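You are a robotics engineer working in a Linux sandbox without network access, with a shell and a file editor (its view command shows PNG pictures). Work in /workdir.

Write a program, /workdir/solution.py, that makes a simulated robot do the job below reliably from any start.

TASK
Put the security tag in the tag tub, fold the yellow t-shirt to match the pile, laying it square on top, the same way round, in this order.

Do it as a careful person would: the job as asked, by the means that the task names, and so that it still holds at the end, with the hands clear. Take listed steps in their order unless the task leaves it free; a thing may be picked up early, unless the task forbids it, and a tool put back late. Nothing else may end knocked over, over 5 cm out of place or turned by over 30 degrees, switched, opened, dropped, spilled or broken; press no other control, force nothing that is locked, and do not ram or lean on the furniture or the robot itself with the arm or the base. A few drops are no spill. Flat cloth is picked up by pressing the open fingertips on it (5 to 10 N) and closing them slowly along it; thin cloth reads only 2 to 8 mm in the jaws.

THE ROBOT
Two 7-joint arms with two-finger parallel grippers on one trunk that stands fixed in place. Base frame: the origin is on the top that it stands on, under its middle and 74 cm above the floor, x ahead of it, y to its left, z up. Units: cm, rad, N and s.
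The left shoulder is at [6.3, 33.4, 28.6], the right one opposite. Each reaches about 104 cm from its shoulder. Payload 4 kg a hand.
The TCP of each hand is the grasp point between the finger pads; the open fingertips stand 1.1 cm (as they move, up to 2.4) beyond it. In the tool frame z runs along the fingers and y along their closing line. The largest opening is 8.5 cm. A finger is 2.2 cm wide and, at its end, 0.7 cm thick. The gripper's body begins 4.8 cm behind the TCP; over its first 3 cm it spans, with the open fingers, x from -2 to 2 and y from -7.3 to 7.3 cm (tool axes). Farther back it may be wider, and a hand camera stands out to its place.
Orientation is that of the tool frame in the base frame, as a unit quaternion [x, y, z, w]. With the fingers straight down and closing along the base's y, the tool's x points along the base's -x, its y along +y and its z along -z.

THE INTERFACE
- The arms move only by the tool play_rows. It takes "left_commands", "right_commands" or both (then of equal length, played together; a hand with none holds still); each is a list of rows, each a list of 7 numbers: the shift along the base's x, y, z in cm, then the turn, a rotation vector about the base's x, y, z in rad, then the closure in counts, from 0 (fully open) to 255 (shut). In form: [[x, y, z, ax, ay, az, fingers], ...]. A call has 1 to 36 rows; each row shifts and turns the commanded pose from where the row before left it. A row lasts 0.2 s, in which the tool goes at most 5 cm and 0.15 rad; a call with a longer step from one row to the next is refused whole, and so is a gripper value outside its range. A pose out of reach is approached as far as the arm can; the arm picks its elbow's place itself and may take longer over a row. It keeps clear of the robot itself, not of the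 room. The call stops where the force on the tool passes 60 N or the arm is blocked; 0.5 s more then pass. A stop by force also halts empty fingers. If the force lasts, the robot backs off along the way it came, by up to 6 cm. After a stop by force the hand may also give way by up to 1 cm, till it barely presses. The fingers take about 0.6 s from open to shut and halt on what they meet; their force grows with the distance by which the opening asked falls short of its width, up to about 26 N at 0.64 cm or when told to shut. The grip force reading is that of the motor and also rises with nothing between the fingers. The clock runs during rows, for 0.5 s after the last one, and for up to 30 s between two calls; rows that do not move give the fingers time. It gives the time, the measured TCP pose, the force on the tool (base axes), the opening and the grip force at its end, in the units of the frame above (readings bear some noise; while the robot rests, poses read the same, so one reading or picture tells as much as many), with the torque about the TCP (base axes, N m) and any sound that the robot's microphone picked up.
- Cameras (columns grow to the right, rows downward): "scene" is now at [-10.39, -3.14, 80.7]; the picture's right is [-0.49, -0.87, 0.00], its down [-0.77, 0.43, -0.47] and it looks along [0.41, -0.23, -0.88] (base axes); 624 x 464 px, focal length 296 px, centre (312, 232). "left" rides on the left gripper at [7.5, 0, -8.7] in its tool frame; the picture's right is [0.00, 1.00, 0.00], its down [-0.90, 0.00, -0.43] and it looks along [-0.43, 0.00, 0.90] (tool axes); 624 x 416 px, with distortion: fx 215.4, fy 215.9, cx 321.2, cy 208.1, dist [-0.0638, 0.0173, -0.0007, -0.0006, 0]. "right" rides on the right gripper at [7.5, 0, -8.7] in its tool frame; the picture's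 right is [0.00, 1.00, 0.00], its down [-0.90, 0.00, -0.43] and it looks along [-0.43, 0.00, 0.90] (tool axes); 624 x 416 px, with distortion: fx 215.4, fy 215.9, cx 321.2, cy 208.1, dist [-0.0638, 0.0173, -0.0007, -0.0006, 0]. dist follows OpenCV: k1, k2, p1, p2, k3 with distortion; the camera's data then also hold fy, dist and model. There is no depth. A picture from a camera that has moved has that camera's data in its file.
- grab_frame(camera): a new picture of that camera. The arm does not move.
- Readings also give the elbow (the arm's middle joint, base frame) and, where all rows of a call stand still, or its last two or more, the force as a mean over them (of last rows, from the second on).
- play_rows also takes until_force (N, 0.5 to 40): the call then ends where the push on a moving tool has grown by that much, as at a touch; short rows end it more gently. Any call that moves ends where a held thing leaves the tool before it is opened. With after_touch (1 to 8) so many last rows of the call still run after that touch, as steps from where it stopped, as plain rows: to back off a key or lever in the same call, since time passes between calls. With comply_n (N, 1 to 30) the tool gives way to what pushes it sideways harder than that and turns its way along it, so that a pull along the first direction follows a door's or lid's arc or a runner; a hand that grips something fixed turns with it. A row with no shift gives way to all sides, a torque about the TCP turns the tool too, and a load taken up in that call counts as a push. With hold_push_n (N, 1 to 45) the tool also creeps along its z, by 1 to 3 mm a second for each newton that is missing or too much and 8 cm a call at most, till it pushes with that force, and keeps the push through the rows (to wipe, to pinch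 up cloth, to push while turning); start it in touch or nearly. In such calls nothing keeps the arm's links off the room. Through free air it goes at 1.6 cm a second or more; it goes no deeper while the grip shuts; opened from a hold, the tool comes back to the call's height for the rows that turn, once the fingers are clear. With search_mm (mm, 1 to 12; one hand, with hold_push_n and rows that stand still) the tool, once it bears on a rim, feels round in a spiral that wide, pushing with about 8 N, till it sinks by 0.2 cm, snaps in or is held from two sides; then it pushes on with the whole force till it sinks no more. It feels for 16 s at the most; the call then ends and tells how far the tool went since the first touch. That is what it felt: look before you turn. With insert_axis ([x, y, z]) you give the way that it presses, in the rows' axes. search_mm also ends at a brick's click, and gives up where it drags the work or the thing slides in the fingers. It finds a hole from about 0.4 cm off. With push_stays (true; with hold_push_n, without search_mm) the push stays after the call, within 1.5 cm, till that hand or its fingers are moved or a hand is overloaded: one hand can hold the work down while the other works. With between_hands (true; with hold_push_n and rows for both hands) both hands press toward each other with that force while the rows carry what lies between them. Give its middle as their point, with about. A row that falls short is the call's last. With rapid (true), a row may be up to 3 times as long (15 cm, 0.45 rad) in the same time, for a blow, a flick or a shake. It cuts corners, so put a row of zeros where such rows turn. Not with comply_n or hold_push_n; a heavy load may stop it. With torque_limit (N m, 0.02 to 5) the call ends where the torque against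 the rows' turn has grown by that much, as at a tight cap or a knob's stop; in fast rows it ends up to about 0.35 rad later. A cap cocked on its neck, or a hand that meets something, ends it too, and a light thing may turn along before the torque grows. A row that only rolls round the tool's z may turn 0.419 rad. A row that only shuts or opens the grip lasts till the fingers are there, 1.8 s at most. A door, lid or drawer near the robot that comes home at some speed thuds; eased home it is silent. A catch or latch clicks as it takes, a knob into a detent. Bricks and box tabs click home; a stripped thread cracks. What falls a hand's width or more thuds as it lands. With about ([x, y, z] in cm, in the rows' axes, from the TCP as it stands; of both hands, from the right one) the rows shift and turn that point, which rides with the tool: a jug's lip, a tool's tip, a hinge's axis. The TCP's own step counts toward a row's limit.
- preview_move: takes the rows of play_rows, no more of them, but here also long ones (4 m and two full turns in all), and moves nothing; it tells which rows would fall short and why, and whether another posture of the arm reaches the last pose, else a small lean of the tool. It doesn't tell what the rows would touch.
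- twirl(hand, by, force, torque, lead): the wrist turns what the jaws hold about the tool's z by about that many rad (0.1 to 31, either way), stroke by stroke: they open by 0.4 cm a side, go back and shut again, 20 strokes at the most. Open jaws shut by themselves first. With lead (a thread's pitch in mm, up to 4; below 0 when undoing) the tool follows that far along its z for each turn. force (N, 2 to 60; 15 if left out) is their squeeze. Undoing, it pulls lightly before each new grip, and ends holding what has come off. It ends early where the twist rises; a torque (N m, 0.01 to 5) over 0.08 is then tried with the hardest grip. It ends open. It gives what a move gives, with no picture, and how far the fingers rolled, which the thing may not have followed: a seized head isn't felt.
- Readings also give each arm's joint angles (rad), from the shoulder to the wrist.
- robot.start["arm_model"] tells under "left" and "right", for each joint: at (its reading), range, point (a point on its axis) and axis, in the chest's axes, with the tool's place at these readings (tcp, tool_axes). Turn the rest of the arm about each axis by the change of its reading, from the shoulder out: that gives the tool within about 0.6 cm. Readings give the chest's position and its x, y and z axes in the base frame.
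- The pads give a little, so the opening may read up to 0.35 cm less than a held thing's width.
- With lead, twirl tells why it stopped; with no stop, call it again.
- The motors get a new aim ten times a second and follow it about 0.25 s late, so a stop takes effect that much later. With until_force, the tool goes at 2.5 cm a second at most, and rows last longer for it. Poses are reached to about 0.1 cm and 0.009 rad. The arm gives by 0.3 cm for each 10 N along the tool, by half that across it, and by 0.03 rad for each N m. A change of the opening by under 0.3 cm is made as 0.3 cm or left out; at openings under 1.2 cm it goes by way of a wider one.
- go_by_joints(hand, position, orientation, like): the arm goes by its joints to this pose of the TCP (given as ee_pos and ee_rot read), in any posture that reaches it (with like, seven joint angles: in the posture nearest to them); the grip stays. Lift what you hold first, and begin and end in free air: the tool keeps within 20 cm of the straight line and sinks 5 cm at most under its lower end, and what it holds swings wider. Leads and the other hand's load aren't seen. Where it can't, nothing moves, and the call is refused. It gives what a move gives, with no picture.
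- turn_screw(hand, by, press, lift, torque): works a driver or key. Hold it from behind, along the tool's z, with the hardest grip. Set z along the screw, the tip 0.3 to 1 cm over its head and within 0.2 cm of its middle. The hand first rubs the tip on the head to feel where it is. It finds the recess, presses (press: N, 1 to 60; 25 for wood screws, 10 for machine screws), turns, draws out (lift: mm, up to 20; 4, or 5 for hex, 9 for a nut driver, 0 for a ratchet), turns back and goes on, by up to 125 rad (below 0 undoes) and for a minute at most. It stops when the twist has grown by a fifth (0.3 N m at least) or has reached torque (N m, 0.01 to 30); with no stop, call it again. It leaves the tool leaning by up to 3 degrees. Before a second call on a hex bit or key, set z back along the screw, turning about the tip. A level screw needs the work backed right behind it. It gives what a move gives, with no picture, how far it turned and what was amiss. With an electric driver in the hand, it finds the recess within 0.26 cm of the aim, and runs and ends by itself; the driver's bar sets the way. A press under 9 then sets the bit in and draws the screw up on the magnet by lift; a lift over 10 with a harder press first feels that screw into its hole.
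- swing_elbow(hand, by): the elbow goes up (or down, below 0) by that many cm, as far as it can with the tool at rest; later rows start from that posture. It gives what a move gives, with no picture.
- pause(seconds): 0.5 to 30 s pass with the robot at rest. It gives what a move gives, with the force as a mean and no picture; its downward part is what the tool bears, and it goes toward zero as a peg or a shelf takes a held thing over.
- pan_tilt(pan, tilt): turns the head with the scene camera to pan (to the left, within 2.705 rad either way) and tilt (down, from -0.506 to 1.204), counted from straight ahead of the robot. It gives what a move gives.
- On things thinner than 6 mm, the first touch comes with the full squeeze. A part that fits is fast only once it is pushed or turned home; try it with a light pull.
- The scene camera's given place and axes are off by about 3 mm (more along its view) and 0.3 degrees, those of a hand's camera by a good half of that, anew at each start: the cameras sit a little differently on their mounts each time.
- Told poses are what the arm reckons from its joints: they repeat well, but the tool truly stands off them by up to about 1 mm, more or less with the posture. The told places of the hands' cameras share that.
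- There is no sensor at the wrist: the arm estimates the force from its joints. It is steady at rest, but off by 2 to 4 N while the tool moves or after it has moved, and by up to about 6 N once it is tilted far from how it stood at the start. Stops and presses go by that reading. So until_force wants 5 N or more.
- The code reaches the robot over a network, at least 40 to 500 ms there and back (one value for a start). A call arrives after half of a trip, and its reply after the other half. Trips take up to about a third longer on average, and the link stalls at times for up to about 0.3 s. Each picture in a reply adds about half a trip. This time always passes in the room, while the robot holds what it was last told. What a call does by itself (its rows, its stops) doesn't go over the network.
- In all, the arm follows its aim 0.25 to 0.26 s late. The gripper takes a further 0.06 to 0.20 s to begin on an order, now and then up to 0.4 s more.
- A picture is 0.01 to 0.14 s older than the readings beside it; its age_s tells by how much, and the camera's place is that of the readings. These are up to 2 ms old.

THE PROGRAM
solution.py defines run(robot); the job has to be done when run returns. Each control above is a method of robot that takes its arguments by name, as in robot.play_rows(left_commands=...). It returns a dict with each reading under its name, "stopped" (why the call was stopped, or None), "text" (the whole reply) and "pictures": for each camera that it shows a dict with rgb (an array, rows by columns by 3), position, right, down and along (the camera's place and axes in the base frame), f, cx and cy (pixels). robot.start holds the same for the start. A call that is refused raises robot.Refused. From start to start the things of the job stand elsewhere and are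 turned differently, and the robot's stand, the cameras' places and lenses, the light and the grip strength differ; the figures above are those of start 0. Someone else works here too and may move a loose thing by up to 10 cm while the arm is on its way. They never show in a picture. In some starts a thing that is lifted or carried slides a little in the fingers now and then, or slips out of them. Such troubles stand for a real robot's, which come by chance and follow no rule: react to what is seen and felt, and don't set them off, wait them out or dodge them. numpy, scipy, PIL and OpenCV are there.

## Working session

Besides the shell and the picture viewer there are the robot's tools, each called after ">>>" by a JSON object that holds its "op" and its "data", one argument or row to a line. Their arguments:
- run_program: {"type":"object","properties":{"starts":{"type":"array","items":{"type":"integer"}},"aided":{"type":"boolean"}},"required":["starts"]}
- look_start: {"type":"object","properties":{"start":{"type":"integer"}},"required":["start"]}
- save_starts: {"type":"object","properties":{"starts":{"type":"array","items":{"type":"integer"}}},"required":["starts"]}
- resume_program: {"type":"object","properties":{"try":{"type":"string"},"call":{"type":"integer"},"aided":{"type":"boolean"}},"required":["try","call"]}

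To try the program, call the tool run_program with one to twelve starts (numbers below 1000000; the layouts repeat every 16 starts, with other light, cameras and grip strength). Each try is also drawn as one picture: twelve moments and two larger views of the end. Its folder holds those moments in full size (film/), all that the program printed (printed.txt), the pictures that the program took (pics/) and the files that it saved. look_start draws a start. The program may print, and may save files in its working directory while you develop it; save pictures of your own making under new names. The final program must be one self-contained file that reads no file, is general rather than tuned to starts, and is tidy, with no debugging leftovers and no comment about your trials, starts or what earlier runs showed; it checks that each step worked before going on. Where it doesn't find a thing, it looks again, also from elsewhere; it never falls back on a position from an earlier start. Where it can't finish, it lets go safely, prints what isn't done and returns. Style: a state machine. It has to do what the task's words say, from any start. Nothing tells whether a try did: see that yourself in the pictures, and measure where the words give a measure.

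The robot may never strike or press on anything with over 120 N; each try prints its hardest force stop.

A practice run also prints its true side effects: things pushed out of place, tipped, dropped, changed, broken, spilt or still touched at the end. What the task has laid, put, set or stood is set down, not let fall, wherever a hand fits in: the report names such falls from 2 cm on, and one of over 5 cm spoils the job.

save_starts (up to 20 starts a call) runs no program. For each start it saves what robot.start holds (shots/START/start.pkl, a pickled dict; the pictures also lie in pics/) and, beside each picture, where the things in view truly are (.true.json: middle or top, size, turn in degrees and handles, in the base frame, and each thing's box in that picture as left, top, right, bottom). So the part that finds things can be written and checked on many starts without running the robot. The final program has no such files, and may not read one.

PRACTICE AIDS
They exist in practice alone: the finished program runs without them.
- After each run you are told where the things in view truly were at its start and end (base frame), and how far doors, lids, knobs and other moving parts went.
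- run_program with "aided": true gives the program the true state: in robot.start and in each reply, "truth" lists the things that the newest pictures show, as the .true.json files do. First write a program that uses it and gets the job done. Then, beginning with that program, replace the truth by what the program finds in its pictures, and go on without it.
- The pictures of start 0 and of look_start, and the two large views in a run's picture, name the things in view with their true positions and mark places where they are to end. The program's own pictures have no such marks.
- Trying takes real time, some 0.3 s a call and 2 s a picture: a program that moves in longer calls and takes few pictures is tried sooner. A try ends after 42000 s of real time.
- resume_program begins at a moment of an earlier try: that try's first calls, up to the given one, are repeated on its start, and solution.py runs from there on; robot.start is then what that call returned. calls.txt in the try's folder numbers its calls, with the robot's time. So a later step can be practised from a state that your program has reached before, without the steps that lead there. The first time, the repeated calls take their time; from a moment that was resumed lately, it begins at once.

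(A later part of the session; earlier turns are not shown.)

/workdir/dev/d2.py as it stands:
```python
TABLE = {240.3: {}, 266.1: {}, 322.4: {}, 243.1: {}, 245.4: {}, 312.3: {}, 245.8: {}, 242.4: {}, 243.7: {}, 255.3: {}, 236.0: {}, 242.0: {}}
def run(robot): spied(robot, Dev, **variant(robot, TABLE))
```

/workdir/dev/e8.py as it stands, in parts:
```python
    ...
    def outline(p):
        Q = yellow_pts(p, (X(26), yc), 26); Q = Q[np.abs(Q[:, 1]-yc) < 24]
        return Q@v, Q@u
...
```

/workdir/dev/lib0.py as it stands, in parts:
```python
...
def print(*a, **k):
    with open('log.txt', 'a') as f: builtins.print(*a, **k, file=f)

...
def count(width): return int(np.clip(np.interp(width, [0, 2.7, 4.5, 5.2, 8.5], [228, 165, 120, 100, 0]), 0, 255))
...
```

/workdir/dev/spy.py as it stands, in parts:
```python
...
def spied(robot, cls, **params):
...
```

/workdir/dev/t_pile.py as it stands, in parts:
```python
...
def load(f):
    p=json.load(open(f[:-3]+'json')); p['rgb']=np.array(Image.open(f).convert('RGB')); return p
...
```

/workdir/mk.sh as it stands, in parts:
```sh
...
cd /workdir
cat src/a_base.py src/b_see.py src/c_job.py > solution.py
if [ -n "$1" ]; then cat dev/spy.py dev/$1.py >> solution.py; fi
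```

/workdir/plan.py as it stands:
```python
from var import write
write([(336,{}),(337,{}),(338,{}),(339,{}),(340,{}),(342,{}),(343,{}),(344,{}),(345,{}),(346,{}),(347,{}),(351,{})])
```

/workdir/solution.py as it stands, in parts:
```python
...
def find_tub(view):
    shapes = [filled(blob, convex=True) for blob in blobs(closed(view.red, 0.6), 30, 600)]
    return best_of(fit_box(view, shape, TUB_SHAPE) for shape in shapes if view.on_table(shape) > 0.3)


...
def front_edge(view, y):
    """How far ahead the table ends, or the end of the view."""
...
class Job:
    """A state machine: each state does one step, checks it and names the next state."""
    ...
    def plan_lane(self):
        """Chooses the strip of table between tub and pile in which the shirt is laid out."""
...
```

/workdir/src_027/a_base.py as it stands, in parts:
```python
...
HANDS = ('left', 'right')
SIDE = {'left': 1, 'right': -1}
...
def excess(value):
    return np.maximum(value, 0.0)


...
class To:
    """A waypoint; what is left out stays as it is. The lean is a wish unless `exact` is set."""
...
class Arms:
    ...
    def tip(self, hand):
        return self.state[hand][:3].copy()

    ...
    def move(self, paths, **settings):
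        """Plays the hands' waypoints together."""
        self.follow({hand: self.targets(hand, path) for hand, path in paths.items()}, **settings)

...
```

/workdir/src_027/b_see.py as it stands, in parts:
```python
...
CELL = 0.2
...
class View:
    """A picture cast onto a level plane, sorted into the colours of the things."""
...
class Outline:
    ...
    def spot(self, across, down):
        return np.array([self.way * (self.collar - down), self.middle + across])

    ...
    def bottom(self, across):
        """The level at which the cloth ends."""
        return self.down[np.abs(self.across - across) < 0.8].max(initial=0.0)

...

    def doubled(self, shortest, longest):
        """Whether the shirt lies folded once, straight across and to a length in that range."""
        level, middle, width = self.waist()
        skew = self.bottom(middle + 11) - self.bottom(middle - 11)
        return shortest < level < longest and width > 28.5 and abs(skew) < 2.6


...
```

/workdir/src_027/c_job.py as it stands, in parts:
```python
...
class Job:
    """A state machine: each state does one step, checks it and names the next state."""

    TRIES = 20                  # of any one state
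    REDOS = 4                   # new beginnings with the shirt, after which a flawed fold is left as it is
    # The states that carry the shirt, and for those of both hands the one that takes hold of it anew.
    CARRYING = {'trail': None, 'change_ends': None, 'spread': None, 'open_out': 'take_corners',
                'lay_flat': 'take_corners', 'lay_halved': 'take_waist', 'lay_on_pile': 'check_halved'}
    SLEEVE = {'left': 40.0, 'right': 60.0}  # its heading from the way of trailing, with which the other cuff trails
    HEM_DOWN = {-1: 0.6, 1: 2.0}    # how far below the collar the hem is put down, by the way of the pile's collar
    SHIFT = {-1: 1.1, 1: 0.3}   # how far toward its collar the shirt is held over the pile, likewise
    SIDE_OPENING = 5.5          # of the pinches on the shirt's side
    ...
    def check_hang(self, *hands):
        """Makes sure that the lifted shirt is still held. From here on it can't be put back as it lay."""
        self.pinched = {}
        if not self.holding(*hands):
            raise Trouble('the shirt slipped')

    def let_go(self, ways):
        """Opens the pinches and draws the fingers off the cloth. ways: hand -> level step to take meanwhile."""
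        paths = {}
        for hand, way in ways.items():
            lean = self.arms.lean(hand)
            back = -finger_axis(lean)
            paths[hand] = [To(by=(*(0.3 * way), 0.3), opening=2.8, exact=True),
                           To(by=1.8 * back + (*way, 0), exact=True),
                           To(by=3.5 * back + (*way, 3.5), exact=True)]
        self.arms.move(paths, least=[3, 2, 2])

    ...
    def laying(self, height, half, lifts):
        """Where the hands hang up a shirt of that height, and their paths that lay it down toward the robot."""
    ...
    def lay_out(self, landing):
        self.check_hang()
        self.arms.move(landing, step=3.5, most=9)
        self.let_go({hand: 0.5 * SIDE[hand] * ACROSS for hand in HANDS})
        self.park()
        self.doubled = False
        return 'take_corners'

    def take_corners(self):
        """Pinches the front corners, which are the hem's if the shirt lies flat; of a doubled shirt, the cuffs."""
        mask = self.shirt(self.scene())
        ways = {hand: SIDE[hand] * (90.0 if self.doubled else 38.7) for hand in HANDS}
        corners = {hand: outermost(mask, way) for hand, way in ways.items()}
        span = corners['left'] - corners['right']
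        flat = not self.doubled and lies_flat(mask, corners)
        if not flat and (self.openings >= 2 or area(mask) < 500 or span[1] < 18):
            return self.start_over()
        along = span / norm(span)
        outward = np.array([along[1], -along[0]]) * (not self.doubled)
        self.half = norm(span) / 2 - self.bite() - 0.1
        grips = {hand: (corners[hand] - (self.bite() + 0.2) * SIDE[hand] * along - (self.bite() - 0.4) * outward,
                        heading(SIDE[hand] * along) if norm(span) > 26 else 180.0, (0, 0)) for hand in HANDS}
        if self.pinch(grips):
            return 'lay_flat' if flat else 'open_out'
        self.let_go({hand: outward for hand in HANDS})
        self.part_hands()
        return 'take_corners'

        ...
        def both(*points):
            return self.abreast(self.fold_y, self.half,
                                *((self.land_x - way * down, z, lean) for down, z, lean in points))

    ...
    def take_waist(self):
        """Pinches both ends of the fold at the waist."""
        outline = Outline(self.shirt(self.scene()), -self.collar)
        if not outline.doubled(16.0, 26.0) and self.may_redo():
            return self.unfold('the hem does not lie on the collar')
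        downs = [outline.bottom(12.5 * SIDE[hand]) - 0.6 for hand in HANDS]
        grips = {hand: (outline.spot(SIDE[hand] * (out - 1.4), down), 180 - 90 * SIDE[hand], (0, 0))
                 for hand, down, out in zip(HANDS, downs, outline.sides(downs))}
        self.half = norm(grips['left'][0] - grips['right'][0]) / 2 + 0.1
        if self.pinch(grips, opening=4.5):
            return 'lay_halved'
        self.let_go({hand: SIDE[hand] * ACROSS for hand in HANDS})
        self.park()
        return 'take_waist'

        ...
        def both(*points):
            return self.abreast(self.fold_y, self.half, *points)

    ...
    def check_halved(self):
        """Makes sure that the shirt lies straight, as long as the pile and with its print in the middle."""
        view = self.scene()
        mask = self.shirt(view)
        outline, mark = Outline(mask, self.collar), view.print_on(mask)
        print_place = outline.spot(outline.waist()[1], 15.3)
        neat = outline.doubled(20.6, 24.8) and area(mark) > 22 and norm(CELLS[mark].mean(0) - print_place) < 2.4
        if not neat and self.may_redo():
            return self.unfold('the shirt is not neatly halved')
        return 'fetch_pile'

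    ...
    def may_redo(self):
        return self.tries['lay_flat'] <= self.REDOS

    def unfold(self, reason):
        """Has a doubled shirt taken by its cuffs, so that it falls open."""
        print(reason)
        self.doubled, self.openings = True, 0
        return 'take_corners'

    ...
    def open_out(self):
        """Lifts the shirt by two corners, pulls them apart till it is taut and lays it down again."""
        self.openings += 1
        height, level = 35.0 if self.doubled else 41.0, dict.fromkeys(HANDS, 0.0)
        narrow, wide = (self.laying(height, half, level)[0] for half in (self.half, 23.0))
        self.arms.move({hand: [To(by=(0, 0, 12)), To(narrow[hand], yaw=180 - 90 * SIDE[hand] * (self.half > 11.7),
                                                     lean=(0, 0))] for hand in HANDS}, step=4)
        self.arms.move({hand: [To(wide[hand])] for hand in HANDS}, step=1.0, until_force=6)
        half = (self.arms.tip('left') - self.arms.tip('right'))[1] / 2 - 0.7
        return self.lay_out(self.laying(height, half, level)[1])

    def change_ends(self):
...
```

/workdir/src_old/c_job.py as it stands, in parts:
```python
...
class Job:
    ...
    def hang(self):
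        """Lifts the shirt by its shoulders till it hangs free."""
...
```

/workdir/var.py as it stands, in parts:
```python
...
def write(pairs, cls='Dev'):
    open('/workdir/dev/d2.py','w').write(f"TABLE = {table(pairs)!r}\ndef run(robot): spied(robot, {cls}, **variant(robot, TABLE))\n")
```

```bash
cd /workdir; python - <<'EOF'
import re
p='src/c_job.py'; s=open(p).read()
def rep(a,b):
    global s
    assert s.count(a)==1,(a,s.count(a))
    s=s.replace(a,b)
rep("""    TRIES = 20                  # of any one state""","""    TRIES = 26                  # of any one state""")
rep("""(self.openings >= 2 or""","""(self.openings >= 4 or""")
rep("""        if not outline.doubled(16.0, 26.0) and self.may_redo():
            return self.unfold('the hem does not lie on the collar')
        downs = [outline.bottom(12.5 * SIDE[hand]) - 0.6 for hand in HANDS]
        grips = {hand: (outline.spot(SIDE[hand] * (out - 1.4), down), 180 - 90 * SIDE[hand], (0, 0))
                 for hand, down, out in zip(HANDS, downs, outline.sides(downs))}
""","""        downs = [outline.bottom(12.5 * SIDE[hand]) - 0.6 for hand in HANDS]
        sides = outline.sides(downs)
        doubled = 16.2 < min(downs) and max(downs) < 26.4 and np.ptp(downs) < 5 and sides.sum() > 25
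        if not doubled and self.may_redo():
            return self.unfold('the hem does not lie on the collar')
        grips = {hand: (outline.spot(SIDE[hand] * (out - 1.4), down), 180 - 90 * SIDE[hand], (0, 0))
                 for hand, down, out in zip(HANDS, downs, sides)}
""")
rep("""        self.check_hang()
        self.arms.move(both(*((waist + up""","""        if self.half < 14.2:
            self.tauten(15.7)
        self.check_hang()
        self.arms.move(both(*((waist + up""")
rep("""outline.doubled(20.6, 24.8) and""","""outline.halved() and""")
rep("""        narrow, wide = (self.laying(height, half, level)[0] for half in (self.half, 23.0))
        self.arms.move({hand: [To(by=(0, 0, 12)), To(narrow[hand], yaw=180 - 90 * SIDE[hand] * (self.half > 11.7),
                                                     lean=(0, 0))] for hand in HANDS}, step=4)
        self.arms.move({hand: [To(wide[hand])] for hand in HANDS}, step=1.0, until_force=6)
        half = (self.arms.tip('left') - self.arms.tip('right'))[1] / 2 - 0.7
        return self.lay_out(self.laying(height, half, level)[1])
""","""        hang = self.laying(height, self.half, level)[0]
        self.arms.move({hand: [To(by=(0, 0, 12)), To(hang[hand], yaw=180 - 90 * SIDE[hand] * (self.half > 11.7),
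                                                     lean=(0, 0))] for hand in HANDS}, step=4)
        self.tauten(23.0)
        return self.lay_out(self.laying(height, self.half, level)[1])
""")
rep("""    def let_go(self, ways):""","""    def tauten(self, widest):
        \"\"\"Draws the two pinches apart till the cloth between them is taut, to a half span of `widest` at most.\"\"\"
        self.arms.move({hand: [To(by=(0, SIDE[hand] * excess(widest - self.half), 0))] for hand in HANDS},
                       step=1.0, until_force=6)
        self.half = (self.arms.tip('left') - self.arms.tip('right'))[1] / 2 - 0.7

    def let_go(self, ways):""")
open(p,'w').write(s)
p='src/b_see.py'; s=open(p).read()
rep('''    def doubled(self, shortest, longest):
        """Whether the shirt lies folded once, straight across and to a length in that range."""''','''    def halved(self):
        """Whether the shirt lies folded once, straight across and to about the pile's length."""''')
rep("shortest < level < longest and","20.6 < level < 23.9 and")
open(p,'w').write(s)
EOF
cat mk.sh; cat dev/spy.py; cat dev/probe.py; ls dev
```

```text
#!/bin/bash
cd /workdir
cat src/a_base.py src/b_see.py src/c_job.py > solution.py
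if [ -n "$1" ]; then cat dev/spy.py dev/$1.py >> solution.py; fi


# ======================= development only =======================
import time as _time, builtins as _b
def print(*a, **k):
    with open('log.txt', 'a') as f: _b.print(*a, **k, file=f)
class Spy:
    def __init__(s, robot):
        s.r = robot; s.start = robot.start; s.Refused = robot.Refused; s.n = 0; s.seen = {}; s.truth = {}; s.job = None; s.state = ''
        s.show(robot.start)
    def show(s, rep):
        boxes = []
        for th in rep.get('truth') or []:
            if 'own_corners' in th:
                txt = f"hem {th['own_corners'][:2]} slv {th['own_corners'][2:]} neck {th['neck']} top {th['top_z']} open {th['lies_open']}"; key = 'shirt'; s.truth['shirt'] = th
            elif 'folded' in th['name']: boxes.append(th); continue
            elif 'centre' in th and 'tag' in th['name']: txt = f"{th['centre']} {th['yaw']} tilt {th.get('tilt')}"; key = th['name']
            else: continue
            if s.seen.get(key) != txt: print('     ', key, txt)
            s.seen[key] = txt
        if boxes:
            boxes.sort(key=lambda t: -t['centre'][2]); txt = ' '.join(f"{t['centre'][:2]}{t['yaw']+90:.0f}" for t in boxes); s.truth['pile'] = boxes
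            if s.seen.get('pile') != txt: print('      pile', txt)
            s.seen['pile'] = txt
    def __getattr__(s, name):
        f = getattr(s.r, name)
        def call(**kw):
            t = _time.time(); s.n += 1
            try: rep = f(**kw)
            except s.Refused as e:
                print(f'#{s.n} REFUSED {name} {e}'); raise
            txt = []
            for h in HANDS:
                rows = kw.get(h+'_commands')
                if rows or kw.get('hand') == h:
                    yaw, lean = yaw_and_lean(Rotation.from_quat(rep[h+'_ee_rot'])); p = np.array(rep[h+'_ee_pos'])+TIP*finger_axis(lean)
                    err = ''
                    if rows:
                        e = norm(np.array(s.last[h+'_ee_pos'])+np.array(rows)[:, :3].sum(0)-rep[h+'_ee_pos']); err = f' n{len(rows)}'+(f' ERR{e:.1f}' if e > 0.7 else '')
                    txt.append(f"{h[0]} {np.round(p,1).tolist()} {yaw%360:.0f} {np.round(lean).astype(int).tolist()} F{norm(rep[h+'_force']):.0f} w{rep[h+'_grip_width']} q{np.round(rep[h+'_joint angles'],1).tolist()}{err}".replace(', ', ','))
            print(f"#{s.n} t={rep.get('t')} real={_time.time()-t:.0f}", name if name != 'play_rows' else '', kw.get('camera', ''), *txt)
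            if rep.get('stopped') or 'ERR' in ''.join(txt): print('      TEXT', str(rep.get('stopped')), ' | '.join(l for l in str(rep.get('text')).split('\n') if not l.startswith(('left_', 'right_', 't:', 'chest', 'head')))[:300])
            s.last = {**s.last, **rep}; s.show(rep)
            if name == 'grab_frame':
                import pickle
                p = rep['pictures'][kw['camera']]; tag = f"p{s.n:03d}_{s.state}"
                pickle.dump({**p, 'truth': rep.get('truth'), 'shift': np.mean(s.job.scene_shifts, 0) if s.job.scene_shifts and kw['camera'] == 'scene' else np.zeros(2), 'pile': s.job.pile and (s.job.pile.centre.copy(), s.job.pile.yaw), 'tips': {h: s.job.arms.tip(h) for h in HANDS}}, open(tag+'.pkl', 'wb'))
            return rep
        return call
STATES = [n for n, f in vars(Job).items() if callable(f) and f.__code__.co_argcount == 1 and n not in ('run', 'report', 'trailing', 'holding', 'park', 'look_at_pile', 'put_down', 'part_hands', 'pile_axes', 'may_redo', 'keep_one', 'start_over', 'check_hang', 'bite', 'search_shirt')]
def spied(robot, cls, **params):
    spy = Spy(robot); spy.last = dict(robot.start); job = cls(spy); spy.job = job
    for k, v in params.items(): setattr(job, k, v)
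    print('PARAMS', params)
    for n in STATES:
        def wrapped(f=getattr(job, n), n=n):
            spy.state = n; print('==', n); return f()
        setattr(job, n, wrapped)
    try: job.run()
    except Stop: print('STOPPED')
    except Exception:
        import traceback; print('CRASH', traceback.format_exc())
    return job
class Stop(BaseException): pass
class Dev(Job):
    REDOS = 5; PLAN = (); HOURS = 2.7; WATCH = 1
    def __init__(s, robot):
        Job.__init__(s, robot); move = s.arms.move; s.moves = Counter(); s.done = 0; s.t0 = _time.time()
        def spied_move(paths, **k):
            st = robot.state; key = st, s.tries[st]; s.moves[key] += 1; due = s.PLAN[s.done] if s.done < len(s.PLAN) else ()
            if _time.time() - s.t0 > s.HOURS * 3600 and st in ('trail', 'open_out', 'lay_flat'): raise Stop()
            low = due[:2] == (st, 0) and s.moves[key] == 1
            move({h: [To(by=(0, 0, 7), exact=True)] for h in paths}, step=3) if low else move(paths, **k)
            if s.WATCH and st == 'lay_on_pile' and s.moves[key] in (2,): s.scene()
            if low or due[:2] == (st, s.moves[key]):
                hands = [getattr(s, h, h) for h in due[2:]]; s.done += 1; s.SLIPPED = hands; print('FORCED SLIP', *hands)
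                move({hand: [To(opening=4, exact=True), To(exact=True), To(opening=0, exact=True)] for hand in hands}, least=[3, 3, 3])
                raise Trouble('forced slip')
        s.arms.move = spied_move
    def due(s, what):
        if s.done < len(s.PLAN) and s.PLAN[s.done] == what: s.done += 1; print('FORCED FAIL'); return True
    def take_waist(s):
        return s.unfold('forced') if s.due('waist') else Job.take_waist(s)
    def check_halved(s):
        r = Job.check_halved(s)
        return s.unfold('forced') if r == 'fetch_pile' and s.due('halved') else r
    def inspect(s):
        r = Job.inspect(s); s.park(s.near); s.scene()
        if s.due('inspect'): return 'take_off'
        return 'return_pile' if getattr(s, 'NO_REDO', 0) else r
def variant(robot, table):
    f = robot.start['pictures']['scene']['f']
    return table[min(table, key=lambda k: abs(k-f))]
import pickle
def run(robot):
    pickle.dump({k: v for k, v in robot.start.items()}, open('start.pkl', 'wb'))
    r = robot.grab_frame(camera='scene')
    pickle.dump({**r['pictures']['scene'], 'truth': r.get('truth')}, open('p000_probe.pkl', 'wb'))
    print([t for t in r.get('truth') or [] if 'shirt' in t['name']])
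d1.py
d2.py
d3.py
e1.py
e2.py
e3.py
e4.py
e5.py
e6.py
e7.py
e8.py
e9.py
lib0.py
lib1.py
mkvar.py
mock.py
probe.py
spy.py
t_checks.py
t_checks2.py
t_edge.py
t_flat.py
t_flat2.py
t_heap.py
t_hem.py
t_len.py
t_neck.py
t_pile.py
t_print.py
t_see.py
t_tail.py
t_wid.py
```

```bash
cd /workdir; python - <<'EOF'
p='src/c_job.py'; s=open(p).read()
a="""        self.half = (self.arms.tip('left') - self.arms.tip('right'))[1] / 2 - 0.7

    def let_go"""
assert s.count(a)==1
s=s.replace(a,"""        self.half = max(self.half, (self.arms.tip('left') - self.arms.tip('right'))[1] / 2 - 0.7)

    def let_go""")
open(p,'w').write(s)
EOF
cat dev/e9.py | head -50; echo ----; cat dev/d3.py; echo ----; sed -n 1,60p runs/027_start384/calls.txt | cut -c1-150; cat runs/027_start384/printed.txt | head; ls runs/028_start384 runs/029*
```

```text
def run(robot):
    b = Bot(robot); yc = -7; half = abs(b.pos('left')[1]-b.pos('right')[1])/2
    f = robot.start.get('pictures', {}).get('scene', {}).get('f'); print('half', half, f)
    def both(pts, **kw):
        return b.path(**{h: [W((q[0], yc+SIDE[h]*(q[2] if len(q) > 2 else half), q[1]), yaw=180-90*SIDE[h], lean=(0,0)) for q in pts] for h in HANDS}, **kw)
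    V = [([(22,42),(24,40.5),(44,20.5)], 3.0),
         ([(20,41.5),(23,39.5),(28,37.5),(30,33),(44,20.5)], 3.0),
         ([(20,41.5),(22,39.5),(24,36),(30,29),(36,26),(48,22)], 3.0),
         ([(22,42),(24,40.5),(44,20.5)], 1.6)]
    for i, (pts, v) in enumerate(V):
        both(pts, v=v); b.pic('scene', f'c{i}')
        if i < len(V)-1: both([(24,42),(19,44),(19,44)], v=4.5, n=[1,1,3])
----
def run(robot): spied(robot, Dev)
----
1 6.0 s play_rows
2 7.4 s pan_tilt
3 7.5 s grab_frame
4 9.5 s play_rows
5 9.6 s grab_frame
6 14.6 s play_rows
7 16.1 s play_rows
8 18.6 s play_rows
9 18.6 s grab_frame
10 20.1 s play_rows
11 22.3 s play_rows
12 25.1 s play_rows
13 25.2 s grab_frame
14 28.0 s play_rows
15 28.1 s grab_frame
16 30.7 s play_rows
17 30.8 s grab_frame
18 34.4 s play_rows
19 35.9 s play_rows
20 37.9 s play_rows
21 38.6 s play_rows
22 40.0 s play_rows
23 43.0 s play_rows
24 43.0 s grab_frame
25 46.1 s play_rows
26 46.1 s grab_frame
27 52.5 s play_rows
28 55.7 s play_rows
29 58.6 s play_rows
30 61.4 s play_rows
31 63.5 s play_rows
32 66.2 s play_rows
33 66.3 s grab_frame
34 70.4 s play_rows
35 73.6 s play_rows
36 75.9 s play_rows
37 78.1 s play_rows
38 80.4 s play_rows
39 82.6 s play_rows
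40 84.5 s play_rows
41 89.3 s play_rows
42 89.4 s grab_frame
43 94.0 s play_rows
44 97.2 s play_rows
45 102.0 s play_rows
46 107.4 s play_rows
47 107.4 s grab_frame
48 110.7 s play_rows
49 113.4 s play_rows
50 118.3 s play_rows
51 118.3 s grab_frame
52 118.5 s grab_frame
53 122.9 s play_rows
54 126.6 s play_rows
55 129.3 s play_rows
56 132.8 s play_rows
57 135.2 s play_rows
58 137.3 s play_rows
59 139.3 s play_rows
60 144.1 s play_rows
the hem does not lie on the collar
the shirt is not neatly halved
the hem does not lie on the collar
take_corners: no success in 20 tries
Not done: the shirt does not lie neatly folded on the pile.
runs/028_start384:
calls.txt
film
film.png
p000_probe.pkl
pics
printed.txt
solution.py
start.pkl

runs/029_start390:
calls.txt
film
film.png
p000_probe.pkl
p001_inspect.pkl
pics
printed.txt
solution.py
start.pkl
```

```bash
cd /workdir; cat > dev/d4.py <<'EOF'

class Res(Dev):
    HOURS = 1.0
    def survey(s):
        scene = s.scene(0.0); s.edge = front_edge(scene, 0.0); s.wall = s.edge if s.edge > 52 else 90.0
        s.tub = find_tub(scene); s.tag_done = True
        s.plan_lane(); s.tries['lay_flat'] = 1
        print('pile', s.pile, 'edge', s.edge, 'tub', s.tub, s.near, s.collar)
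        return 'take_waist'
    def lay_halved(s):
        print('half before', s.half); r = Job.lay_halved(s); print('half after', s.half); return r
    def return_pile(s): return None
def run(robot): spied(robot, Res)
EOF
python plan.py >/dev/null; ./mk.sh d1; head -1 dev/d2.py >> solution.py; cd dev; timeout 500 python mock.py 336 338 | cut -c1-200 | head -20; cd ..; ./mk.sh d4; python -c "import ast;ast.parse(open('solution.py').read())"
```

```text
===== 336 t 187 survey take_tag place_tag check_tag plan_lane take_sleeve trail take_other_sleeve spread take_corners lay_flat take_waist lay_halved check_halved fetch_pile take_side lay_on_pile inspe
   NOTE survey YAW left -130 YAW left -140 YAW right -130 YAW right -140 YAW right -150 | #1 t=5.9 real=0   l [40.0,58.0,28.0] 195 [0,0] F0 w5 q[0.7,0.6,0.0,0.9,-0.0,1.7,0.4] n27 r [40.0,-58.0,28.0] 1
   NOTE take_side CLEARANCE 0.8 | #78 t=137.6 real=0   r [40.1,-12.1,15.0] 180 [-3,0] F0 w5 q[0.8,0.4,1.5,1.7,-0.4,1.4,-0.5] n12
   NOTE take_side CLEARANCE 0.8 | #80 t=140.7 real=0   l [23.9,-11.7,0.3] 180 [10,0] F0 w0.3 q[0.7,0.6,0.0,0.9,-0.0,1.7,-1.3] n13 r [40.0,-12.1,0.2] 180 [-3,0] F0 w0.3 q[0.8,0.4,1.5,1.
   NOTE lay_on_pile CLEARANCE 0.8 | #81 t=142.6 real=0   l [22.9,-4.5,20.0] 180 [8,1] F0 w0.3 q[0.7,0.6,0.0,0.9,-0.0,1.7,-1.3] n7 r [39.0,-4.8,20.0] 180 [0,19] F0 w0.3 q[0.8,0.4,1.5,1.7,
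   NOTE lay_on_pile CLEARANCE 1.2 | #82 t=144.7 real=0   l [20.1,15.1,36.5] 178 [-7,9] F0 w0.3 q[0.7,0.6,0.0,0.9,-0.0,1.7,-0.9] n8 r [36.2,14.3,36.5] 178 [4,38] F0 w0.3 q[0.8,0.4,1.5,1.7
   NOTE lay_on_pile CLEARANCE 1.0 | #83 t=146.6 real=0   l [18.6,25.4,38.8] 174 [-12,12] F0 w0.3 q[0.7,0.6,0.0,0.9,-0.0,1.7,-0.5] n7 r [34.8,23.7,38.8] 174 [4,42] F0 w0.3 q[0.8,0.4,1.5,1
   NOTE lay_on_pile CLEARANCE 1.0 | #84 t=148.1 real=0   l [19.2,30.3,31.0] 174 [-12,12] F0 w0.3 q[0.7,0.6,0.0,0.9,-0.0,1.7,-0.3] n5 r [35.3,28.6,31.0] 174 [4,42] F0 w0.3 q[0.8,0.4,1.5,1
   NOTE lay_on_pile CLEARANCE 0.3 | #85 t=149.6 real=0   l [20.0,38.7,26.5] 174 [-12,12] F0 w0.3 q[0.7,0.6,0.0,0.9,-0.0,1.7,0.0] n5 r [36.4,38.6,26.5] 174 [4,42] F0 w0.3 q[0.8,0.4,1.5,1.
   NOTE lay_on_pile CLEARANCE -0.7 | #86 t=151.1 real=0   l [20.8,45.6,21.3] 174 [-12,12] F0 w0.3 q[0.7,0.6,0.0,0.9,-0.0,1.7,0.4] n5 r [37.2,46.5,21.3] 174 [4,42] F0 w0.3 q[0.8,0.4,1.5,1.
   NOTE lay_on_pile CLEARANCE -0.4 | #88 t=152.4 real=0   l [20.2,39.9,18.1] 174 [-12,12] F0 w0.3 q[0.7,0.6,0.0,0.9,-0.0,1.7,0.1] n4 r [36.5,39.5,18.1] 174 [4,42] F0 w0.3 q[0.8,0.4,1.5,1.
   NOTE lay_on_pile CLEARANCE 0.9 | #89 t=153.9 real=0   l [19.4,32.6,13.1] 174 [-12,12] F0 w0.3 q[0.7,0.6,0.0,0.9,-0.0,1.7,-0.2] n5 r [35.5,30.6,13.1] 174 [4,42] F0 w0.3 q[0.8,0.4,1.5,1
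   NOTE lay_on_pile CLEARANCE 1.1 | #90 t=155.2 real=0   l [18.8,26.5,8.5] 174 [-12,12] F0 w0.3 q[0.7,0.6,0.0,0.9,-0.0,1.7,-0.5] n4 r [34.8,23.2,8.5] 174 [4,42] F0 w0.3 q[0.8,0.4,1.5,1.7
===== 338 t 190 survey take_tag place_tag check_tag plan_lane take_sleeve trail take_other_sleeve spread take_corners lay_flat take_waist lay_halved check_halved fetch_pile take_side lay_on_pile inspe
   NOTE survey YAW left 130 YAW left 140 YAW left 150 YAW right 130 | #1 t=5.9 real=0   l [40.0,58.0,28.0] 195 [0,0] F0 w5 q[0.1,0.4,0.7,1.6,-0.2,1.3,0.4] n27 r [40.0,-58.0,28.0] 165 [0,0] F0 w5 q[0.8
   NOTE spread YAW right -130 YAW right -140 | #30 t=62.8 real=0   l [19.5,11.7,1.5] 90 [-2,0] F0 w0.3 q[0.1,0.4,0.7,1.6,-0.2,1.3,0.6] n8 r [19.5,-16.3,1.5] 100 [-2,-8] F0 w0.3 q[0.8,0.3,0.1,1.3,-0
   NOTE spread YAW right -130 YAW right -140 | #31 t=64.7 real=0   l [19.7,12.8,10.6] 90 [-2,0] F0 w5 q[0.1,0.4,0.7,1.6,-0.2,1.3,0.6] n7 r [19.7,-16.7,10.5] 100 [-2,-8] F0 w5 q[0.8,0.3,0.1,1.3,-0.0
   NOTE spread YAW right -130 | #32 t=69.2 real=0   l [40.0,58.0,28.0] 195 [0,0] F0 w5 q[0.1,0.4,0.7,1.6,-0.2,1.3,0.4] n20 r [40.0,-58.0,28.0] 165 [0,0] F0 w5 q[0.8,0.3,0.1,1.3,-0.0,
   NOTE take_side CLEARANCE 0.8 | #66 t=140.1 real=0   l [44.0,7.4,15.0] 180 [-3,0] F0 w5 q[0.1,0.4,0.7,1.6,-0.2,1.3,-0.6] n12
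   NOTE take_side CLEARANCE 0.8 | #67 t=143.2 real=0   l [43.9,7.4,0.2] 180 [-3,0] F0 w0.3 q[0.1,0.4,0.7,1.6,-0.2,1.3,-0.6] n13 r [27.8,7.7,0.3] 180 [10,0] F0 w0.3 q[0.8,0.3,0.1,1.3,-0
```

>>> {"op": "resume_program", "data": {
  "try": "027_start384",
  "call": 51
}}

```text
start 384: the program ran to its end; ended at 225 s after 44 calls; force stops 0; side effects: kid pile was pushed out of place; kid tee is still touched; picture: runs/030_start384/film.png
truly, at the start (base frame, cm): security tag middle [39.6, -46.8, 1.1], turned 13.0 degrees; tag tub top [27.6, -39.1, 0.4], turned 2.0 degrees; yellow t-shirt middle [16.6, -12.3, 2.8], its own corners (two of the hem, then the upper outer ends) [[12.3, -5.8, 0.2], [20.6, -10.8, 0.1], [9.4, -17.2, 0.1], [11.8, -13.2, 3.6]], the middle of its top edge [12.6, -14.2, 2.9], 22% lying open; tag tub middle [27.6, -39.1, 2.5], turned 2.0 degrees
truly, at the end (base frame, cm): security tag middle [27.0, -38.9, 1.5], turned -2.0 degrees; tag tub top [27.6, -39.1, 0.4], turned 2.0 degrees; yellow t-shirt middle [20.9, -2.8, 1.9], its own corners (two of the hem, then the upper outer ends) [[29.4, -4.5, 1.1], [18.9, -16.6, 1.3], [25.5, -14.8, 0.1], [26.0, 6.9, 0.8]], the middle of its top edge [18.0, 7.0, 0.7], 23% lying open; tag tub middle [27.6, -39.1, 2.5], turned 2.0 degrees; folded yellow t-shirt middle [27.4, 31.5, 5.2], turned 83.0 degrees; folded yellow t-shirt middle [26.6, 32.4, 1.0], turned 82.0 degrees; folded yellow t-shirt middle [27.2, 32.7, 3.1], turned 84.0 degrees
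```

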